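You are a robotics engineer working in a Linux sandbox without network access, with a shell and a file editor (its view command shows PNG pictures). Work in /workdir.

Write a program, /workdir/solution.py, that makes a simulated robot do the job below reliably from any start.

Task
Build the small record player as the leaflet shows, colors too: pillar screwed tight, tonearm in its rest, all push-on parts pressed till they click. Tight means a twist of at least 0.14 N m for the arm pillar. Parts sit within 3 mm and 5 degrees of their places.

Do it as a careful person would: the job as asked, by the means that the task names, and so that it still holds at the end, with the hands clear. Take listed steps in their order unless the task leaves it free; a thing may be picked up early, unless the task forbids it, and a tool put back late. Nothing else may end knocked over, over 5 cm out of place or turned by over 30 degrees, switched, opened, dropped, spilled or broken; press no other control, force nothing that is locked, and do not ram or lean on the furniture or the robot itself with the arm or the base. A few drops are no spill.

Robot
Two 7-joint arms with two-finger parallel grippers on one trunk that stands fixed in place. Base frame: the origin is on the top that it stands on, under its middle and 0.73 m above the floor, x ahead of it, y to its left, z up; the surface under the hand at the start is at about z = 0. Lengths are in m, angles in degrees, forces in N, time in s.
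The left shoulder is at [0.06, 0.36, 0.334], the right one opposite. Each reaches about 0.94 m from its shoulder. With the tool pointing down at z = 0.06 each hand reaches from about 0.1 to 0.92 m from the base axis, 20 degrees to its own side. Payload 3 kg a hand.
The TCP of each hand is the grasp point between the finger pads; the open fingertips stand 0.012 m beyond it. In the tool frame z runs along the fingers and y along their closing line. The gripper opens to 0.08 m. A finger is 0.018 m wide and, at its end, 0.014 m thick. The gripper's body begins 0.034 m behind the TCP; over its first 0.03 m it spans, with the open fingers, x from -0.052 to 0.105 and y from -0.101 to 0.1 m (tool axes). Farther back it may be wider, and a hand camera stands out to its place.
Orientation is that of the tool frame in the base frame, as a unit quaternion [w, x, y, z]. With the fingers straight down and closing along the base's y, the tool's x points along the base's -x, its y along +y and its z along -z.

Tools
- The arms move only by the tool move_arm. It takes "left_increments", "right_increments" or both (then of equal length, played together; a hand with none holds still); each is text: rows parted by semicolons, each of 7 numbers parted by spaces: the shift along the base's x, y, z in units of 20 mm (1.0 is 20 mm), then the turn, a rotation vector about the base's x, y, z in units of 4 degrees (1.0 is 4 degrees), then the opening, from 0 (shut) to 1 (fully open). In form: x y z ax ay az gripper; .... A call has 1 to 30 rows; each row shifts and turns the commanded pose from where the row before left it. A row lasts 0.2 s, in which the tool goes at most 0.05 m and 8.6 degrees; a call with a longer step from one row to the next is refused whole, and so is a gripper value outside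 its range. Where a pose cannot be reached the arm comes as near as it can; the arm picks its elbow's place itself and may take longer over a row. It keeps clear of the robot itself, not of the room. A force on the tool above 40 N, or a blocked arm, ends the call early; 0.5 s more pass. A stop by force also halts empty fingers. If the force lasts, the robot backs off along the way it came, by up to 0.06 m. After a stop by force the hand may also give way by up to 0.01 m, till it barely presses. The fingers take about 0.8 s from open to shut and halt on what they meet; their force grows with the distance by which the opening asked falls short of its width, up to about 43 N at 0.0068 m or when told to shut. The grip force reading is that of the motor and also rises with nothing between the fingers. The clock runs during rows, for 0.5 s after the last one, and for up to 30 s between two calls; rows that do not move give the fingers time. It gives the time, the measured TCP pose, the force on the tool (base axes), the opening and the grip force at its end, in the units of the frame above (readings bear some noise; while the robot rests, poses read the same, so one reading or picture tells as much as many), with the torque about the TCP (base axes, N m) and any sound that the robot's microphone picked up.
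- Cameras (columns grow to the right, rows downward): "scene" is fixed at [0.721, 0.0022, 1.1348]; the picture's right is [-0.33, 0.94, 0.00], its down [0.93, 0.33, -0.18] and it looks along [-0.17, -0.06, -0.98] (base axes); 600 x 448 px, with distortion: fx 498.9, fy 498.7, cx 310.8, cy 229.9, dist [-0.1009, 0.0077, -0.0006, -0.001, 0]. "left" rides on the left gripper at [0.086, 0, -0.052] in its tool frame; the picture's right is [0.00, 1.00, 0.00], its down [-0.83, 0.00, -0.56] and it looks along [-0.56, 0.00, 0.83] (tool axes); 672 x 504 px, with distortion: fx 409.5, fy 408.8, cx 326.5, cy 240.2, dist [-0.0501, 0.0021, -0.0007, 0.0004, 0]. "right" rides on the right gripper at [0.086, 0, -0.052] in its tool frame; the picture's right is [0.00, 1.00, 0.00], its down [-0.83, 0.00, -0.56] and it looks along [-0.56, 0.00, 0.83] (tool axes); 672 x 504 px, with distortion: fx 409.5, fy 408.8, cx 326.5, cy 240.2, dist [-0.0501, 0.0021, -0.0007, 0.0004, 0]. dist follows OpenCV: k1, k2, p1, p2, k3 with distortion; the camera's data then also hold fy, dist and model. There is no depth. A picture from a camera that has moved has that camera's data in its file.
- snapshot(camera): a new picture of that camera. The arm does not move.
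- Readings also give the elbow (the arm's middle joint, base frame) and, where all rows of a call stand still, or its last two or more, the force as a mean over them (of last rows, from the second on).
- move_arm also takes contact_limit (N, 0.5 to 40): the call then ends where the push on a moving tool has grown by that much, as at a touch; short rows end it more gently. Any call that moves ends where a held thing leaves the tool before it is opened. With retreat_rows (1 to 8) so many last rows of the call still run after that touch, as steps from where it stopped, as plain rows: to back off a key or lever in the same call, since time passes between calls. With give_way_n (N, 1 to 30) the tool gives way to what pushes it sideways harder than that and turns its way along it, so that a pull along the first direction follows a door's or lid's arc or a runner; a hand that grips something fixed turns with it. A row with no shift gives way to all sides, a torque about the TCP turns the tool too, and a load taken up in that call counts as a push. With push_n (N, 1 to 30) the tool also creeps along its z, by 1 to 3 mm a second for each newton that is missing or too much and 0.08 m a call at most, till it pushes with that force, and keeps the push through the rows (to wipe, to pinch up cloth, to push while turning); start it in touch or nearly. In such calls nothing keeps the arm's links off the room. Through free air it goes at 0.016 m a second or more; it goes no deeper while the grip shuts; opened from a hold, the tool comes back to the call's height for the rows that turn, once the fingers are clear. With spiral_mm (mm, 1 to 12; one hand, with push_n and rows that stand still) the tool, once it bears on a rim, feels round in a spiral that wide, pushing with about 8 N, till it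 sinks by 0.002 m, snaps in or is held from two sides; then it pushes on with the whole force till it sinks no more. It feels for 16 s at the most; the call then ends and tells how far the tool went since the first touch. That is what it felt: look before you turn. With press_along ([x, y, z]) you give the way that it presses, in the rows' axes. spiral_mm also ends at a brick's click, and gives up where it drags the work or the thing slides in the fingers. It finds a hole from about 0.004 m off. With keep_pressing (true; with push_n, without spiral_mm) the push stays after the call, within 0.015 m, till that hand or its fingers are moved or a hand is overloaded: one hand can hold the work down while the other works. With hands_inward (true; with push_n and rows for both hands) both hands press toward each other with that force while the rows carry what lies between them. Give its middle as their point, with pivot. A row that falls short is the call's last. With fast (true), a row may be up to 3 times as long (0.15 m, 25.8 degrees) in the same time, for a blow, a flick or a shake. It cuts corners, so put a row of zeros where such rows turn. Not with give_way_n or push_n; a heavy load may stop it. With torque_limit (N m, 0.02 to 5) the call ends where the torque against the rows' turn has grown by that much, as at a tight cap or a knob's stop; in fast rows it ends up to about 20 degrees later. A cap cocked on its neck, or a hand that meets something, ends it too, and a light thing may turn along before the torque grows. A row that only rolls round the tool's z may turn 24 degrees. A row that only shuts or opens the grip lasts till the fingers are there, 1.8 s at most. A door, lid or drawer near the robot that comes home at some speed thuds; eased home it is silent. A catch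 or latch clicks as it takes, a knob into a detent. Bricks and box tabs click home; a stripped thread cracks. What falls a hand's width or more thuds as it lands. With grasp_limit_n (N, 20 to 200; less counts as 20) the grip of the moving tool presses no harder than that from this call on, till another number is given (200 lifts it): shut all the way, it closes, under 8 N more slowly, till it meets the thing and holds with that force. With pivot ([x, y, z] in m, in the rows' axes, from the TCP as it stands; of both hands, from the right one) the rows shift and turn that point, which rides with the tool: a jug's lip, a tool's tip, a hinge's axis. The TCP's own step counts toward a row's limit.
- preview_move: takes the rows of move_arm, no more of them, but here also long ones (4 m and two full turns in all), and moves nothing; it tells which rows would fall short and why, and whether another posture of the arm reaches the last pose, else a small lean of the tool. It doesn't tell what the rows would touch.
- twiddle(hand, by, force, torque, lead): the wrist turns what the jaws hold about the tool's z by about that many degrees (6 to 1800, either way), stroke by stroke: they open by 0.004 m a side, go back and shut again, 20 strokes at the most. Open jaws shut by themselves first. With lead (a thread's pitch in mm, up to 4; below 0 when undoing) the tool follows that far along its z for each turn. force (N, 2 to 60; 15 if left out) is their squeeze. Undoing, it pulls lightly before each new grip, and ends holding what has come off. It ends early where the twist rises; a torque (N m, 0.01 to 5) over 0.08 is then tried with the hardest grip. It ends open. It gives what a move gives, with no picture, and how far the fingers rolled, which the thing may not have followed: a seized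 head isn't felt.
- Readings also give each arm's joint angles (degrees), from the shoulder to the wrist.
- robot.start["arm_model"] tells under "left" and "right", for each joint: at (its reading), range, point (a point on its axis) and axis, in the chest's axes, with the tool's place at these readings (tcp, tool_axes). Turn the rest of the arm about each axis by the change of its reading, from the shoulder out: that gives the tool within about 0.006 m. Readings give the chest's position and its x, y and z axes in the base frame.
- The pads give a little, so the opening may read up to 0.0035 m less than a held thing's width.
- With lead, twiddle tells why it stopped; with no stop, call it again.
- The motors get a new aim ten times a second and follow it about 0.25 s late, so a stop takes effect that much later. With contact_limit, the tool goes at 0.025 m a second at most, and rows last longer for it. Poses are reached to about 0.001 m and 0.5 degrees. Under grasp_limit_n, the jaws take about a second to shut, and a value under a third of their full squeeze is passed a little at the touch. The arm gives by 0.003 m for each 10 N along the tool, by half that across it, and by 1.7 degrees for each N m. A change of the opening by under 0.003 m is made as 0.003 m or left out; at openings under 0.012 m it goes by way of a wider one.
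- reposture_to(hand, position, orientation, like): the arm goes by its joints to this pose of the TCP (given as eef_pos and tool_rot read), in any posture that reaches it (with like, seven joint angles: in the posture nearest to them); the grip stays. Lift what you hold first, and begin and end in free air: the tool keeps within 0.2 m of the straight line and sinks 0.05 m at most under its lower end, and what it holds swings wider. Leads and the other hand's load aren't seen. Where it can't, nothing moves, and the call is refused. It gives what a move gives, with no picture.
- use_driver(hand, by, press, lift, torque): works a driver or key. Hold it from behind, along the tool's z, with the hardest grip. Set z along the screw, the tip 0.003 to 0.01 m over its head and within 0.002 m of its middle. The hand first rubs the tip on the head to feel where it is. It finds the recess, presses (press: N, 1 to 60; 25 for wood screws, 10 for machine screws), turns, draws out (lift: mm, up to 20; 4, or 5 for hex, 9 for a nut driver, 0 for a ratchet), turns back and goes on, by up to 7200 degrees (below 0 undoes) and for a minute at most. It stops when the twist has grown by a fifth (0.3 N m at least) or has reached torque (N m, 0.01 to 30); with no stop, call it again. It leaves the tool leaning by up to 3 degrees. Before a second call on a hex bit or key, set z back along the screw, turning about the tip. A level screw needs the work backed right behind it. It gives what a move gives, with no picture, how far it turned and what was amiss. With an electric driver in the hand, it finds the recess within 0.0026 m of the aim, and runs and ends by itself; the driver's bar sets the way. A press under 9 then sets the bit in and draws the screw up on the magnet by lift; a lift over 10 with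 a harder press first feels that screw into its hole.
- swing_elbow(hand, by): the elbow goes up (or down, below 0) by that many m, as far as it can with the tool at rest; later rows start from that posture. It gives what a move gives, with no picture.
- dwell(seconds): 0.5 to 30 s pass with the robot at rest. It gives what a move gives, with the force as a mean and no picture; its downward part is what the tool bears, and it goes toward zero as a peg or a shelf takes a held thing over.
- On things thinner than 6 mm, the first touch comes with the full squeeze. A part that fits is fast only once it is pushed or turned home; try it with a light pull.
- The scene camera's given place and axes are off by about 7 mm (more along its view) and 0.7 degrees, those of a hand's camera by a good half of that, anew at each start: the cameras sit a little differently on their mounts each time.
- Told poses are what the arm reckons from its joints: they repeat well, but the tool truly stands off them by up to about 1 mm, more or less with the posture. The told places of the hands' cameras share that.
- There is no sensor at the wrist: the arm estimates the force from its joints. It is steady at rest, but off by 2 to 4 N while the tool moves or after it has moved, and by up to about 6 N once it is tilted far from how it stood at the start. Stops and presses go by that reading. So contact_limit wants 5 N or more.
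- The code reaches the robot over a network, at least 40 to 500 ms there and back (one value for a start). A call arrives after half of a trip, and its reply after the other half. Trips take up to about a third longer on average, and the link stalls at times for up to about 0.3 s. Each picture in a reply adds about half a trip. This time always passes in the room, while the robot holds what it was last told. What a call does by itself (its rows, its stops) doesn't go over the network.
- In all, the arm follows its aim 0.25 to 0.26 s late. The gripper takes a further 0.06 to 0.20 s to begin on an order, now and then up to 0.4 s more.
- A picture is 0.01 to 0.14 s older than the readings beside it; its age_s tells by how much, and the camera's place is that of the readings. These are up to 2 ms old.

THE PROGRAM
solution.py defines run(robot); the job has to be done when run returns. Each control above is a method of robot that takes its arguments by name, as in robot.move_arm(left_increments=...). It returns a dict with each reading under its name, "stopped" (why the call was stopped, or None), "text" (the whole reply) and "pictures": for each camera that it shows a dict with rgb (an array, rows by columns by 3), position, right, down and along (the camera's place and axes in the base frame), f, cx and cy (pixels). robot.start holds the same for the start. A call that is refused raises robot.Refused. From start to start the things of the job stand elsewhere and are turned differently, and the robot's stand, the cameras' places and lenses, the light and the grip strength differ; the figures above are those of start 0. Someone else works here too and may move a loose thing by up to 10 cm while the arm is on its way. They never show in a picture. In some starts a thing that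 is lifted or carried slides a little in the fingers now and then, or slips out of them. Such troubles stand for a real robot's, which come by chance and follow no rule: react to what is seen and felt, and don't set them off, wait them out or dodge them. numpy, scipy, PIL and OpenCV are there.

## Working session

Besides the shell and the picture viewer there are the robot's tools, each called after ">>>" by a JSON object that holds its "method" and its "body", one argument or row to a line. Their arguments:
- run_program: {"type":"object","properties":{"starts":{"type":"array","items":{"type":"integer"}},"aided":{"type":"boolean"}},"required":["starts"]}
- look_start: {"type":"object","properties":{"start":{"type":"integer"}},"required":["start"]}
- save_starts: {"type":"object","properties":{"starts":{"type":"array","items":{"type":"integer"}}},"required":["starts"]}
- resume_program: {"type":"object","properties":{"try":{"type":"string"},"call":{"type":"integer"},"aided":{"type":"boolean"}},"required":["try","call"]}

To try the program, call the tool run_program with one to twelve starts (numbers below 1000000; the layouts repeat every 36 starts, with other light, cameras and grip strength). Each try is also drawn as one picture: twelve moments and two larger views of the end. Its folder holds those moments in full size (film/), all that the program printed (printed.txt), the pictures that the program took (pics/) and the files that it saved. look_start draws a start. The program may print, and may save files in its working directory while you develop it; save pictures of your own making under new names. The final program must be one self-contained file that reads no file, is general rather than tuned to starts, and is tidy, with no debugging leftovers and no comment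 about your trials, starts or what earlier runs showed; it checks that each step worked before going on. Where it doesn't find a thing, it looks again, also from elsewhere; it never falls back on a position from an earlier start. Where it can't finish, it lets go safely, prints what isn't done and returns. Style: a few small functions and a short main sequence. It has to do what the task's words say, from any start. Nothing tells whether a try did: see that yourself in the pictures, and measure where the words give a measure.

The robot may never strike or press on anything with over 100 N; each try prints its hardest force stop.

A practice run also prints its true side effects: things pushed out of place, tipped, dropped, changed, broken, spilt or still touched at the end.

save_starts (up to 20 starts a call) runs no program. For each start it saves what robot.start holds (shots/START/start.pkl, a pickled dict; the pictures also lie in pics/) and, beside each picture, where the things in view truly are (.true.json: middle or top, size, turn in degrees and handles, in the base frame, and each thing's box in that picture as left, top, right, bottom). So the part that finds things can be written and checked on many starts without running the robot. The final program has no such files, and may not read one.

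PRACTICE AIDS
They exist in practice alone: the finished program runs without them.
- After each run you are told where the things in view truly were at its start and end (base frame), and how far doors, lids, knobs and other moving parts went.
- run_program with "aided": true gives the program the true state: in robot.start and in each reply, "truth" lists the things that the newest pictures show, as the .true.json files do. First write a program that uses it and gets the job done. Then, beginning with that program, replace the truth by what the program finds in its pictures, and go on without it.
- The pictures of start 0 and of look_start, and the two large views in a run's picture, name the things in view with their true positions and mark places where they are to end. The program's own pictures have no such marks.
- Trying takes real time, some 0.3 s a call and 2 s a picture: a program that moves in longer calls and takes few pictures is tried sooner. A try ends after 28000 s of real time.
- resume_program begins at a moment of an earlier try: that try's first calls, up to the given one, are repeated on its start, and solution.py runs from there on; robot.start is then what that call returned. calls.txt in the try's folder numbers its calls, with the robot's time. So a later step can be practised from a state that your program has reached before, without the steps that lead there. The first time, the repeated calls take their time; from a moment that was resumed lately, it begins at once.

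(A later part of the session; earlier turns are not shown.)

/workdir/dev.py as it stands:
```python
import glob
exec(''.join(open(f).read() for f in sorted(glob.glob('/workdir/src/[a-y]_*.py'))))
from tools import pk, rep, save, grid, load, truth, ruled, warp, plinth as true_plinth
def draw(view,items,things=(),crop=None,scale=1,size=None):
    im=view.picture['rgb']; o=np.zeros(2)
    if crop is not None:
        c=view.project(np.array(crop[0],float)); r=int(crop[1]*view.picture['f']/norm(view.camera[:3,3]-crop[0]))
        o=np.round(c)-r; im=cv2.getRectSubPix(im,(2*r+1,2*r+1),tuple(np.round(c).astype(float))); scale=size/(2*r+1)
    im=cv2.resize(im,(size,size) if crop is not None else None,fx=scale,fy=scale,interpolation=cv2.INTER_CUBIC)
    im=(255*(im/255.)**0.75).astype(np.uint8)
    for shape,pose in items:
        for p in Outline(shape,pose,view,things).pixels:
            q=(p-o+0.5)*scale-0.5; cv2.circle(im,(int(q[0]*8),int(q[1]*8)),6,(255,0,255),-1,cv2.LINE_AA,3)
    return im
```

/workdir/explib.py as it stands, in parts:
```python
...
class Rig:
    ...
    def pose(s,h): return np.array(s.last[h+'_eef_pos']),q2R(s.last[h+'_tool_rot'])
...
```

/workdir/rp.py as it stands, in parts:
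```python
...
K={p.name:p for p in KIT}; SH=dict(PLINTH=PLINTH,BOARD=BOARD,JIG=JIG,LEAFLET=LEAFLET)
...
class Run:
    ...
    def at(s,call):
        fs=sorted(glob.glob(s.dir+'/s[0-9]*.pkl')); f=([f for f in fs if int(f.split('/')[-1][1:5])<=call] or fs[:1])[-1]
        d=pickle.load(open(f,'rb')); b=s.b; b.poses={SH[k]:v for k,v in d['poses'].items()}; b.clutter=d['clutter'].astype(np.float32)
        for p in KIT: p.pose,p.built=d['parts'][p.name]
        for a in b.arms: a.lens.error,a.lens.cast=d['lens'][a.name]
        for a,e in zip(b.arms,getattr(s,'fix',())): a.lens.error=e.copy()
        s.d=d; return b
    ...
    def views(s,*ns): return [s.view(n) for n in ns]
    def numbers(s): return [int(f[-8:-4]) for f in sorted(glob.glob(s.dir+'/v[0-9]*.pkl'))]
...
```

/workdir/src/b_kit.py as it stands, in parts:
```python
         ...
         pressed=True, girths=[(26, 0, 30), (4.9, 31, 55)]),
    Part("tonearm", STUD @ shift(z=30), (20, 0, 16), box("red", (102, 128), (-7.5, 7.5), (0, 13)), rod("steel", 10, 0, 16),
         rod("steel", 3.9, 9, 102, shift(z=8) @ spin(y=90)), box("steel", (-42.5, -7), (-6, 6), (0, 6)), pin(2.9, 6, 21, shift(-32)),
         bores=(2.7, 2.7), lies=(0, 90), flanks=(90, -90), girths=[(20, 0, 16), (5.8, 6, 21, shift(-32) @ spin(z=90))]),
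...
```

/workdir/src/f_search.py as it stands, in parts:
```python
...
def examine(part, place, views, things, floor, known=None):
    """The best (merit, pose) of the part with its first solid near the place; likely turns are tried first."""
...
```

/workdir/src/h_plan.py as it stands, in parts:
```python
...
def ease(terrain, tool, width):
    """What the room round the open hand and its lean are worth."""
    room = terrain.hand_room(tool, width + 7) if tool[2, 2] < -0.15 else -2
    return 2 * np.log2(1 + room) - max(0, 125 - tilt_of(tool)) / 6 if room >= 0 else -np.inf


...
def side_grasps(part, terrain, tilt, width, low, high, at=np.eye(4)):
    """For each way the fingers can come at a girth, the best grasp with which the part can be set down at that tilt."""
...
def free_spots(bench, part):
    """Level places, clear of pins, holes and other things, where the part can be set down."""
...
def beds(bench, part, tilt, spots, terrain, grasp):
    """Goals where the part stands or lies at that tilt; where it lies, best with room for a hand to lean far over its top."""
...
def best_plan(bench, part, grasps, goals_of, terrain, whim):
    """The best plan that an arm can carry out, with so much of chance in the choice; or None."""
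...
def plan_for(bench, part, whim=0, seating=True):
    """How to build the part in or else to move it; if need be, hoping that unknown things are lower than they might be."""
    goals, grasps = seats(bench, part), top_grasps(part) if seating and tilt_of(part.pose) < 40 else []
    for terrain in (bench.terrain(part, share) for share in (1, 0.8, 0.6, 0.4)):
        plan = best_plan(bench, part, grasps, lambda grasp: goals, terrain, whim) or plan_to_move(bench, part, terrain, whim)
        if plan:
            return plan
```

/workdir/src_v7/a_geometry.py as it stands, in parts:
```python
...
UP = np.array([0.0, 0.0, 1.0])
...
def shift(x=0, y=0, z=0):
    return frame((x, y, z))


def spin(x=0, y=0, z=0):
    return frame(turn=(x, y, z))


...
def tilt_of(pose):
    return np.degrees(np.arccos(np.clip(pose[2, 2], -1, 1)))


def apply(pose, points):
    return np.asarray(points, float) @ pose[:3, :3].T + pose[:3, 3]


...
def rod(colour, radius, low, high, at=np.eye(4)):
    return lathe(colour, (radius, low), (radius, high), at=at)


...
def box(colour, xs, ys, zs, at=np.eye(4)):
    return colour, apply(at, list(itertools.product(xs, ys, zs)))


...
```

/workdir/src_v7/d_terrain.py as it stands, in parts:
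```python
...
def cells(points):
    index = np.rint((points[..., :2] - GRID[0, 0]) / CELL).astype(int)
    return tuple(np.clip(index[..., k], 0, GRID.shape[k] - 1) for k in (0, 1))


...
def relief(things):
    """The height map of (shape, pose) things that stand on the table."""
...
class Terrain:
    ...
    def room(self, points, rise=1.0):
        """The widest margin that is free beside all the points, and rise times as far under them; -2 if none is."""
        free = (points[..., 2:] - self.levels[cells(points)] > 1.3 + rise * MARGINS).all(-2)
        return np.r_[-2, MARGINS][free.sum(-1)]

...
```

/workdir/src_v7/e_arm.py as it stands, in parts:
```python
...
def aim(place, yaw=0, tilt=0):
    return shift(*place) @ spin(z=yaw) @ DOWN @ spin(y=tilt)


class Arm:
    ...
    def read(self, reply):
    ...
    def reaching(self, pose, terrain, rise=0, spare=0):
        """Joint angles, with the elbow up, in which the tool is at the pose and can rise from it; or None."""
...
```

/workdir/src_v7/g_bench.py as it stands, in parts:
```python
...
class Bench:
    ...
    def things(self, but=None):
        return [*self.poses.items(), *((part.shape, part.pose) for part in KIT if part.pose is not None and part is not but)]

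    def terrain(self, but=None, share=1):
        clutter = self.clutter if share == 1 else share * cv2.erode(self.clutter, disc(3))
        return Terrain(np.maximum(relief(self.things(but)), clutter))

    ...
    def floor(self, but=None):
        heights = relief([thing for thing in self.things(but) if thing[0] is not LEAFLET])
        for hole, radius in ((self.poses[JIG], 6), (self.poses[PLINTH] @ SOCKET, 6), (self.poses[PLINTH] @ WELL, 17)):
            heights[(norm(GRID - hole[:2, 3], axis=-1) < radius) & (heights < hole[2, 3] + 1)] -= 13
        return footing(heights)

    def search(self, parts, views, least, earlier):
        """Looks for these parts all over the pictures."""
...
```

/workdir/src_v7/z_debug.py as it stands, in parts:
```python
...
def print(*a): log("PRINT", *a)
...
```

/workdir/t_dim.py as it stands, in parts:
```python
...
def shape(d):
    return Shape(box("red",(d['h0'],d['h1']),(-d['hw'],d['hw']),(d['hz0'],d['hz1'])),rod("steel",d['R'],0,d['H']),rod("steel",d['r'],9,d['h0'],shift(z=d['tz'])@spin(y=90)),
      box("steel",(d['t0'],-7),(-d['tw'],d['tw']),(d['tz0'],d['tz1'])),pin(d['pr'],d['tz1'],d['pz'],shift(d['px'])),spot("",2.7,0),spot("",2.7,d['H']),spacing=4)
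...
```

View /workdir/tmp/m.png

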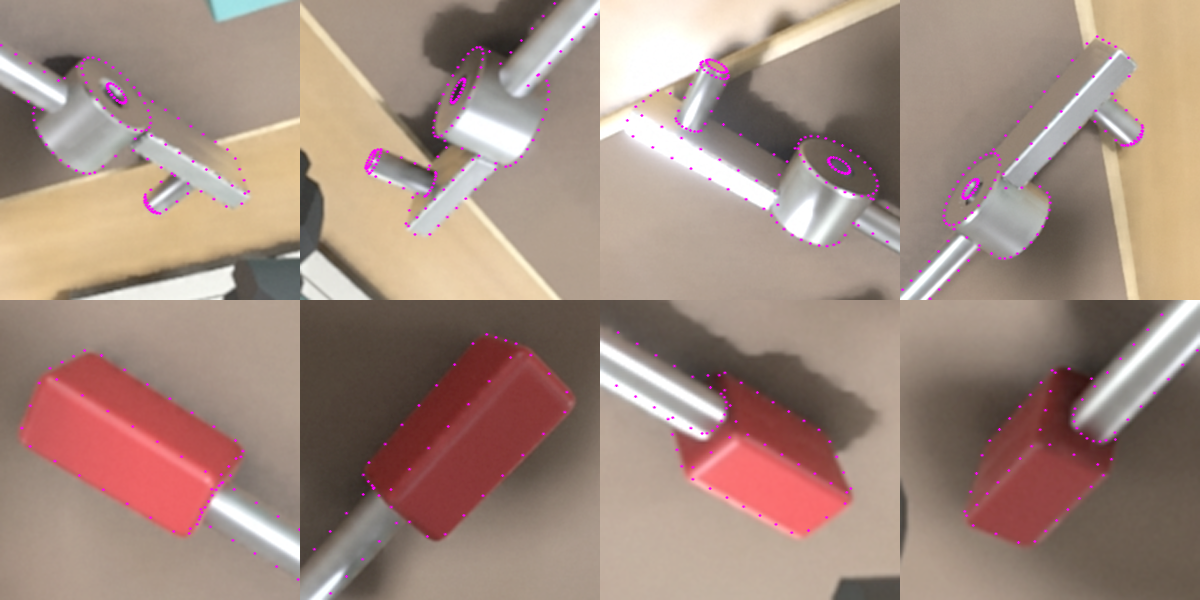

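```bash
cd /workdir && export OMP_NUM_THREADS=1 OPENBLAS_NUM_THREADS=1 && python - <<'E'
def sub(f,a,b):
    f='src/'+f; s=open(f).read(); assert s.count(a)==1,(f,a,s.count(a)); open(f,'w').write(s.replace(a,b))
sub('b_kit.py','box("red", (102, 128), (-7.5, 7.5), (0, 13))','box("red", (100.5, 127.5), (-7.2, 7.2), (1, 13.2))')
sub('b_kit.py','rod("steel", 3.9, 9, 102, shift(z=8) @ spin(y=90)), box("steel", (-42.5, -7), (-6, 6), (0, 6))','rod("steel", 3.6, 9, 101, shift(z=9) @ spin(y=90)), box("steel", (-41, -7), (-7, 7), (0.5, 6.2))')
E
cat > t_side.py <<'E'
from rp import *
import re
p=K['tonearm']; R=np.random.default_rng(1)
for s in (340,343,344,345,346,347,348,349,351):
    r=Run('036_start%d'%s); n=int(re.search(r'==== tonearm #(\d+)',open(r.dir+'/log.txt').read())[1]); b=r.at(n); old=p.pose
    V=r.views(*[k for k in r.numbers() if k>n][:4]); t=time.time(); fit,pose=examine(p,p.centre,V,b.things(p),b.floor(p),old)
    out='%d upright %.2f t%.0f %.0fs |'%(s,fit,tilt_of(pose),time.time()-t)
    for trial in range(2):
        H=np.maximum(relief(b.things(p)),b.clutter)
        while True:
            c=old[:3,3]+np.r_[R.normal(0,45,2),0]; c[2]=19.2
            p.pose=shift(*c)@spin(z=R.uniform(0,360))@spin(y=1.2)@spin(x=R.choice([-90,90])); h=H[cells(apply(p.pose,p.shape.corners))]
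            if h.max()<10 and h.mean()>7: break
        for step in range(3):
            t=time.time(); pl=plan_for(b,p,1)
            if pl is None: out+=' NONE'; break
            a,e=p.pose@pl.grasp.tool,pl.goal@pl.grasp.tool
            out+=' %s %.0f>%.0f w%.0f/%.0f t%.0f %.0fs;'%(pl.arm.name[0],180-tilt_of(a),180-tilt_of(e),pl.grasp.width,pl.opening,tilt_of(pl.goal),time.time()-t); p.pose=pl.goal
            if tilt_of(p.pose)<10: break
        out+=' |'
    print(out,flush=True)
E
timeout 570 python t_side.py
```

```text
340 upright 1.23 t0 6s | r 0>0 w7/22 t90 8s; r 30>60 w6/16 t0 2s; | r 18>6 w6/16 t90 8s; r 56>36 w6/16 t0 3s; |
343 upright 1.24 t0 8s | r 0>0 w16/31 t90 6s; r 10>6 w6/15 t90 6s; r 0>0 w6/15 t90 6s; | r 14>12 w6/15 t90 6s; r 30>60 w6/15 t0 2s; |
344 upright 1.35 t0 0s | r 30>60 w6/16 t0 2s; | l 36>54 w6/16 t0 2s; |
345 upright 1.32 t0 0s | r 30>30 w6/16 t90 4s; r 20>18 w6/17 t90 7s; r 54>36 w6/16 t0 3s; | r 10>6 w6/17 t90 4s; r 54>36 w6/16 t0 4s; |
346 upright 1.25 t0 8s | r 14>12 w6/17 t90 7s; r 56>36 w6/14 t0 3s; | r 8>0 w6/15 t90 7s; r 8>0 w6/16 t90 6s; r 10>6 w6/15 t90 6s; |
347 upright 1.38 t0 0s | l 30>60 w6/16 t0 2s; | l 0>0 w7/22 t90 4s; r 25>24 w6/17 t90 6s; r 67>24 w6/14 t0 3s; |
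348 upright 1.30 t0 0s | l 20>18 w6/17 t90 6s; l 36>54 w6/17 t0 4s; | l 0>0 w16/31 t90 6s; l 18>18 w6/16 t90 7s; l 18>18 w6/16 t90 7s; |
349 upright 0.31 t84 6s | l 14>12 w6/17 t90 7s; r 60>30 w6/16 t0 3s; | r 0>0 w7/22 t90 6s; r 0>0 w7/22 t90 6s; r 0>0 w7/22 t90 6s; |
351 upright 1.30 t0 0s | r 0>0 w6/16 t90 8s; r 10>6 w6/17 t90 5s; r 56>36 w6/15 t0 3s; | r 0>0 w6/16 t90 6s; r 54>36 w6/16 t0 2s; |
```

```bash
cd /workdir && export OMP_NUM_THREADS=1 OPENBLAS_NUM_THREADS=1 && cat > t_side2.py <<'E'
from rp import *
import re
p=K['tonearm']
r=Run('036_start343'); n=int(re.search(r'==== tonearm #(\d+)',open(r.dir+'/log.txt').read())[1]); b=r.at(n)
ter=b.terrain(p); spots=free_spots(b,p); print(np.array(spots).round().tolist())
for spot in spots[:1]+spots[-1:]:
  for flank in (90,-90):
    out=''
    for yaw in range(0,360,30):
        p.pose=shift(*spot+UP*10)@spin(z=yaw)@spin(y=90)@spin(z=flank)@shift(*-p.shape.middle)
        G=side_grasps(p,ter,0,*p.girths[1]); G=[g for g in G if ease(ter,p.pose@g.tool,g.width)>-np.inf]
        Rr=[g for g in G if any(a.reaching(p.pose@g.tool,ter,80,2.5) is not None for a in b.arms)]
        S=free_spots(b,p); pl=best_plan(b,p,Rr,lambda g:beds(b,p,0,S,ter,g),ter,1)
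        cost=sum(1 for lean in (36,64) if ter.room(apply(aim(spot+UP*8,yaw,lean),ter.BODY))<8)
        out+=' %d:c%d,%d/%d%s'%(yaw,cost,len(G),len(Rr),'+' if pl else '-')
    print(spot.round(),flank,len(S),out,flush=True)
E
timeout 570 python t_side2.py
```

```text
[[446.0, -301.0, 9.0], [496.0, -351.0, 9.0], [496.0, -301.0, 9.0], [546.0, -301.0, 9.0], [596.0, -301.0, 9.0], [646.0, -301.0, 9.0]]
[ 446. -301.    9.] 90 6  0:c1,25/24+ 30:c1,19/18+ 60:c1,24/17+ 90:c1,17/17- 120:c1,6/6- 150:c1,0/0- 180:c1,15/11- 210:c2,22/8+ 240:c1,8/8+ 270:c1,12/8- 300:c1,3/3- 330:c1,0/0-
[ 446. -301.    9.] -90 6  0:c1,0/0- 30:c1,8/8- 60:c1,13/13- 90:c1,8/8- 120:c1,22/13- 150:c1,4/1- 180:c1,0/0- 210:c2,6/4- 240:c1,11/11- 270:c1,20/20+ 300:c1,25/25+ 330:c1,10/10+
[ 646. -301.    9.] 90 6  0:c1,9/8+ 30:c1,31/20+ 60:c1,35/18+ 90:c1,28/19+ 120:c1,27/25+ 150:c1,11/11- 180:c1,8/8- 210:c1,6/5- 240:c1,25/25+ 270:c1,19/19+ 300:c1,10/10- 330:c1,9/9-
[ 646. -301.    9.] -90 6  0:c1,32/25+ 30:c1,7/7+ 60:c1,13/11- 90:c1,19/19- 120:c1,25/20+ 150:c1,20/18+ 180:c1,10/8+ 210:c1,11/6- 240:c1,17/17- 270:c1,36/36+ 300:c1,40/40+ 330:c1,32/26+
```

```bash
cd /workdir; ls; cat mk; diff -rq src src_v7; wc -l src/*; cmp solution.py final_v7.py && echo same
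```

```text
cal1.py
dev.py
e1.py
ed.py
exp1.py
exp2.py
exphead.py
explib.py
final_v1.py
final_v2.py
final_v3.py
final_v4.py
final_v5.py
final_v6.py
final_v7.py
fp.py
lg
m1.py
meas.py
mk
pics
rp.py
runs
shots
sm
solution.py
src
src_ctx10
src_ctx11
src_ctx5
src_ctx6
src_ctx7
src_ctx8
src_ctx9
src_v7
st.py
start0
sv.py
t1.py
t2.py
t_a.py
t_b340.py
t_cal.py
t_clut.py
t_col.py
t_cream.py
t_dim.py
t_drop.py
t_end.py
t_find.py
t_find2.py
t_hard.py
t_ik.py
t_ik2.py
t_jig.py
t_leaf.py
t_leaf2.py
t_leaf3.py
t_leaf4.py
t_leaf5.py
t_leaf6.py
t_moved.py
t_or.py
t_p2.py
t_peak.py
t_plan.py
t_prof.py
t_q3.py
t_q328.py
t_rest.py
t_s350.py
t_show.py
t_side.py
t_side2.py
t_sprof.py
t_urges.py
tmp
tools.py
x_drag.py
x_dropper.py
x_probe.py
x_urge.py
#!/bin/bash
cd /workdir
if [ "$1" = final ]; then cat src/[a-y]_*.py > solution.py; else cat src/[a-z]_*.py $1 > solution.py; fi
python -m pyflakes solution.py 2>/dev/null | head; python -c "import ast;ast.parse(open('solution.py').read())" && wc -l solution.py
Files src/b_kit.py and src_v7/b_kit.py differ
Files src/f_search.py and src_v7/f_search.py differ
Files src/h_plan.py and src_v7/h_plan.py differ
  123 src/a_geometry.py
   76 src/b_kit.py
  180 src/c_vision.py
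   49 src/d_terrain.py
  187 src/e_arm.py
  235 src/f_search.py
  130 src/g_bench.py
  166 src/h_plan.py
  265 src/i_skills.py
   94 src/z_debug.py
 1505 total
same
```

```bash
cd /workdir; diff -ru src_v7 src | head -300
```

```text
diff -ru src_v7/b_kit.py src/b_kit.py
--- src_v7/b_kit.py	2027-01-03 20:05:13.389410600 +0000
+++ src/b_kit.py	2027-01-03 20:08:07.417241524 +0000
@@ -14,11 +14,12 @@
     """A part of the kit.  Its frame has z along its axis, up when built in, and its origin at its foot.
 
     The first solid is the one to search for.  The waist (width, from, to) is where the fingers hold it to build it in,
-    and the girths are where they may take it from the side."""
+    and the girths are where they may take it from the side, round its axis or that of a further frame.
+    The lies are the tilts in which it can rest, and the flanks its turns about its axis when it rests on its side."""
 
-    def __init__(self, name, seat, waist, *solids, bores=(0, 0), lies=(0, 90, 180), pressed=False, girths=None):
+    def __init__(self, name, seat, waist, *solids, bores=(0, 0), lies=(0, 90, 180), pressed=False, girths=None, flanks=(0,)):
         self.name, self.seat, self.bores, self.lies, self.pressed = name, seat, bores, lies, pressed
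-        self.waist, self.girths = waist, girths or [waist]
+        self.waist, self.girths, self.flanks = waist, girths or [waist], flanks
         self.top = max(float(corners[:, 2].max()) for _, corners in solids if norm(corners[:, :2].mean(0)) < 1)
         mouths = [spot("", radius, height) for radius, height in zip(bores, (0, self.top)) if radius]
         self.shape = Shape(*solids, *mouths, spacing=np.clip(max(np.ptp(c, axis=0).max() for _, c in solids) / 16, 1.5, 4))
@@ -51,9 +52,9 @@
          tine(1), tine(-1), lies=(0, 90), pressed=True, girths=[(16, 14, 45), (9.8, 1, 12)]),
     Part("arm pillar", STUD, (26, 0, 30), rod("black", 12.9, 0, 30), pin(2.45, 30, 55.3), bores=(4.6, 0), lies=(0, 90),
          pressed=True, girths=[(26, 0, 30), (4.9, 31, 55)]),
-    Part("tonearm", STUD @ shift(z=30), (20, 0, 16), box("red", (102, 128), (-7.5, 7.5), (0, 13)), rod("steel", 10, 0, 16),
-         rod("steel", 3.9, 9, 102, shift(z=8) @ spin(y=90)), box("steel", (-42.5, -7), (-6, 6), (0, 6)), pin(2.9, 6, 21, shift(-32)),
-         bores=(2.7, 2.7), lies=(0,)),
+    Part("tonearm", STUD @ shift(z=30), (20, 0, 16), box("red", (100.5, 127.5), (-7.2, 7.2), (1, 13.2)), rod("steel", 10, 0, 16),
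+         rod("steel", 3.6, 9, 101, shift(z=9) @ spin(y=90)), box("steel", (-41, -7), (-7, 7), (0.5, 6.2)), pin(2.9, 6, 21, shift(-32)),
+         bores=(2.7, 2.7), lies=(0, 90), flanks=(90, -90), girths=[(20, 0, 16), (5.8, 6, 21, shift(-32) @ spin(z=90))]),
     Part("counterweight", STUD @ shift(-32, 0, 36), (18.5, 0, 13), rod("steel", 9.2, 0, 13), bores=(3.3, 3.3), lies=(0, 90)),
     Part("pivot cap", STUD @ shift(z=46), (16, 0, 13), rod("blue", 7.9, 0, 13), bores=(3, 0), pressed=True),
     Part("speaker", WELL @ shift(z=-14), (50, 14, 26), rod("chrome", 25, 14, 25.5), rod("chrome", 17.8, 0, 14), spot("black", 22.9, 25.5),
diff -ru src_v7/f_search.py src/f_search.py
--- src_v7/f_search.py	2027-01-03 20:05:13.389461660 +0000
+++ src/f_search.py	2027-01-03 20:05:13.403646410 +0000
@@ -133,7 +133,7 @@
 def stances(part, tilts):
     """The turns with these tilts in which the part looks different."""
     step = int(np.clip(330 / part.shape.reach, 4, 24))
-    return [spin(z=yaw) @ spin(y=tilt) for tilt in tilts
+    return [spin(z=yaw) @ spin(y=tilt) @ spin(z=flank) for tilt in tilts for flank in (part.flanks if tilt > 45 else (0,))
             for yaw in range(0, 360, step if not part.round else 360 if tilt % 180 == 0 else 45 if tilt % 150 < 30 else step)]
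 
 
@@ -170,8 +170,8 @@
         return merit(part, found, views, things) - 0.07 * np.clip(wobble(part.shape, found, floor) - 1, 0, 4) - 0.005 * tilt, found
 
     uneven = np.ptp(floor[cells(apply(pose, part.shape.corners))]) > 2
-    return max([fitted(levelled(part, pose), 0.7, 2 if part.name == "arm rest" else 0.02)]
-               + ([fitted(pose, 1.5, 8)] if uneven else []), key=first)
+    rocks = part.name == "arm rest" or (not part.round and tilt_of(pose) > 45)
+    return max([fitted(levelled(part, pose), 0.7, 2 if rocks else 0.02)] + ([fitted(pose, 1.5, 8)] if uneven else []), key=first)
 
 
 def examine(part, place, views, things, floor, known=None):
diff -ru src_v7/h_plan.py src/h_plan.py
--- src_v7/h_plan.py	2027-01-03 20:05:13.389977370 +0000
+++ src/h_plan.py	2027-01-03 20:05:13.404155650 +0000
@@ -13,10 +13,16 @@
     return 0.5 * ((np.abs(x) < 8.5) & (z > -6) & (z < 11)).sum()
 
 
-def fits_hand(part, tool, width):
-    """Whether the part keeps off the palm, and nothing wider than that meets the pads."""
+def leeway(part, tool, width):
+    """By how much more than that width the fingers can open before the rest of the part is in their way."""
     x, y, z = apply(inv(tool), part.shape.corners).T
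-    return z.min() > -31 and not ((np.abs(x) < 11.5) & (z < 13) & (np.abs(y) > width / 2 + 0.6)).any()
+    beside = np.abs(y[(np.abs(x) < 11.5) & (z < 13) & (np.abs(y) > width / 2 + 0.6)])
+    return 2 * (beside.min(initial=np.inf) - 15) - width
+
+
+def fits_hand(part, tool, width):
+    """Whether the part keeps off the palm, and nothing wider than that meets the fingers."""
+    return apply(inv(tool), part.shape.corners)[:, 2].min() > -31 and leeway(part, tool, width) > 7
 
 
 def ease(terrain, tool, width):
@@ -40,21 +46,21 @@
             for tool in tools if fits_hand(part, tool, width) for yaw in range(0, 360, 15 if part.round else 180)]
 
 
-def side_grasps(part, terrain, girth, tilt):
+def side_grasps(part, terrain, tilt, width, low, high, at=np.eye(4)):
     """For each way the fingers can come at a girth, the best grasp with which the part can be set down at that tilt."""
-    (width, low, high), rise, grasps = girth, part.pose[2, :3], []
+    rise, grasps = (part.pose @ at)[2, :3], []
     level = np.degrees(np.arctan2(rise[1], rise[0]))
     yaws = range(0, 360, 15) if abs(rise[2]) > 0.7 else [side + roll for side in (0, 180) for roll in (-26, -17, -8, 0, 8, 17, 26)]
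     for slant in (slant for slant in range(-180, 180, 6) if abs(abs(slant) - tilt) < 80):
         turn = spin(y=-tilt if slant > 0 else tilt)
-        ground = apply(turn, part.shape.corners)[:, 2].min() if tilt else low
+        ground = apply(turn @ inv(at), part.shape.corners)[:, 2].min() if tilt else low
         tools = [shift(aside, 0, height) @ DOWN @ spin(y=slant) @ shift(z=-3)
                  for aside in range(-8, 9, 2) for height in np.linspace(low - 5, high + 6, 20)]
         held = [(min(hold_length(tool, low, high), 14) / 2 + 0.05 * (tool[2, 3] - abs(tool[0, 3])) - 4 * (width < 10), tool) for tool in tools
                 if apply(turn @ tool, TIPS)[:, 2].min() > ground + 1.6 and hold_length(tool, low, high) >= min(5, (high - low) * 0.35)
-                and fits_hand(part, tool, width)]
+                and fits_hand(part, at @ tool, width)]
         for yaw in yaws if held else ():
-            turned = [Grasp(spin(z=level + yaw) @ tool, width, worth) for worth, tool in held[::1 + len(held) // 40]]
+            turned = [Grasp(at @ spin(z=level + yaw) @ tool, width, worth) for worth, tool in held[::1 + len(held) // 40]]
             grasps.append(max(turned, key=lambda grasp: grasp.worth + ease(terrain, part.pose @ grasp.tool, width)))
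     return [grasp for grasp in grasps if part.round or fits_hand(part, grasp.tool, width)]
 
@@ -134,7 +140,8 @@
         plans += [(taking + found[0], found[1])] if found else []
     if plans:
         plan = max(plans, key=first)[1]
-        return plan._replace(opening=opening_for(terrain, part.pose @ plan.grasp.tool, plan.grasp.width, 15))
+        tool, width, _ = plan.grasp
+        return plan._replace(opening=opening_for(terrain, part.pose @ tool, width, min(15, leeway(part, tool, width))))
 
 
 def plan_to_move(bench, part, terrain, whim):
@@ -143,7 +150,7 @@
     A round part may be let go a little short of level; it settles by itself."""
     spots, now = free_spots(bench, part), round(tilt_of(levelled(part, part.pose)))
     for tilt in (lie + short for lie in part.lies for short in ((0, 13) if part.round else (0,)) if lie + short <= now):
-        grasps = [grasp for girth in part.girths for grasp in side_grasps(part, terrain, girth, tilt)]
+        grasps = [grasp for girth in part.girths for grasp in side_grasps(part, terrain, tilt, *girth)]
         grasps += pinches(part) if tilt == now else []
         plan = best_plan(bench, part, grasps, lambda grasp: beds(bench, part, tilt, spots, terrain, grasp), terrain, whim)
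         if plan:
```

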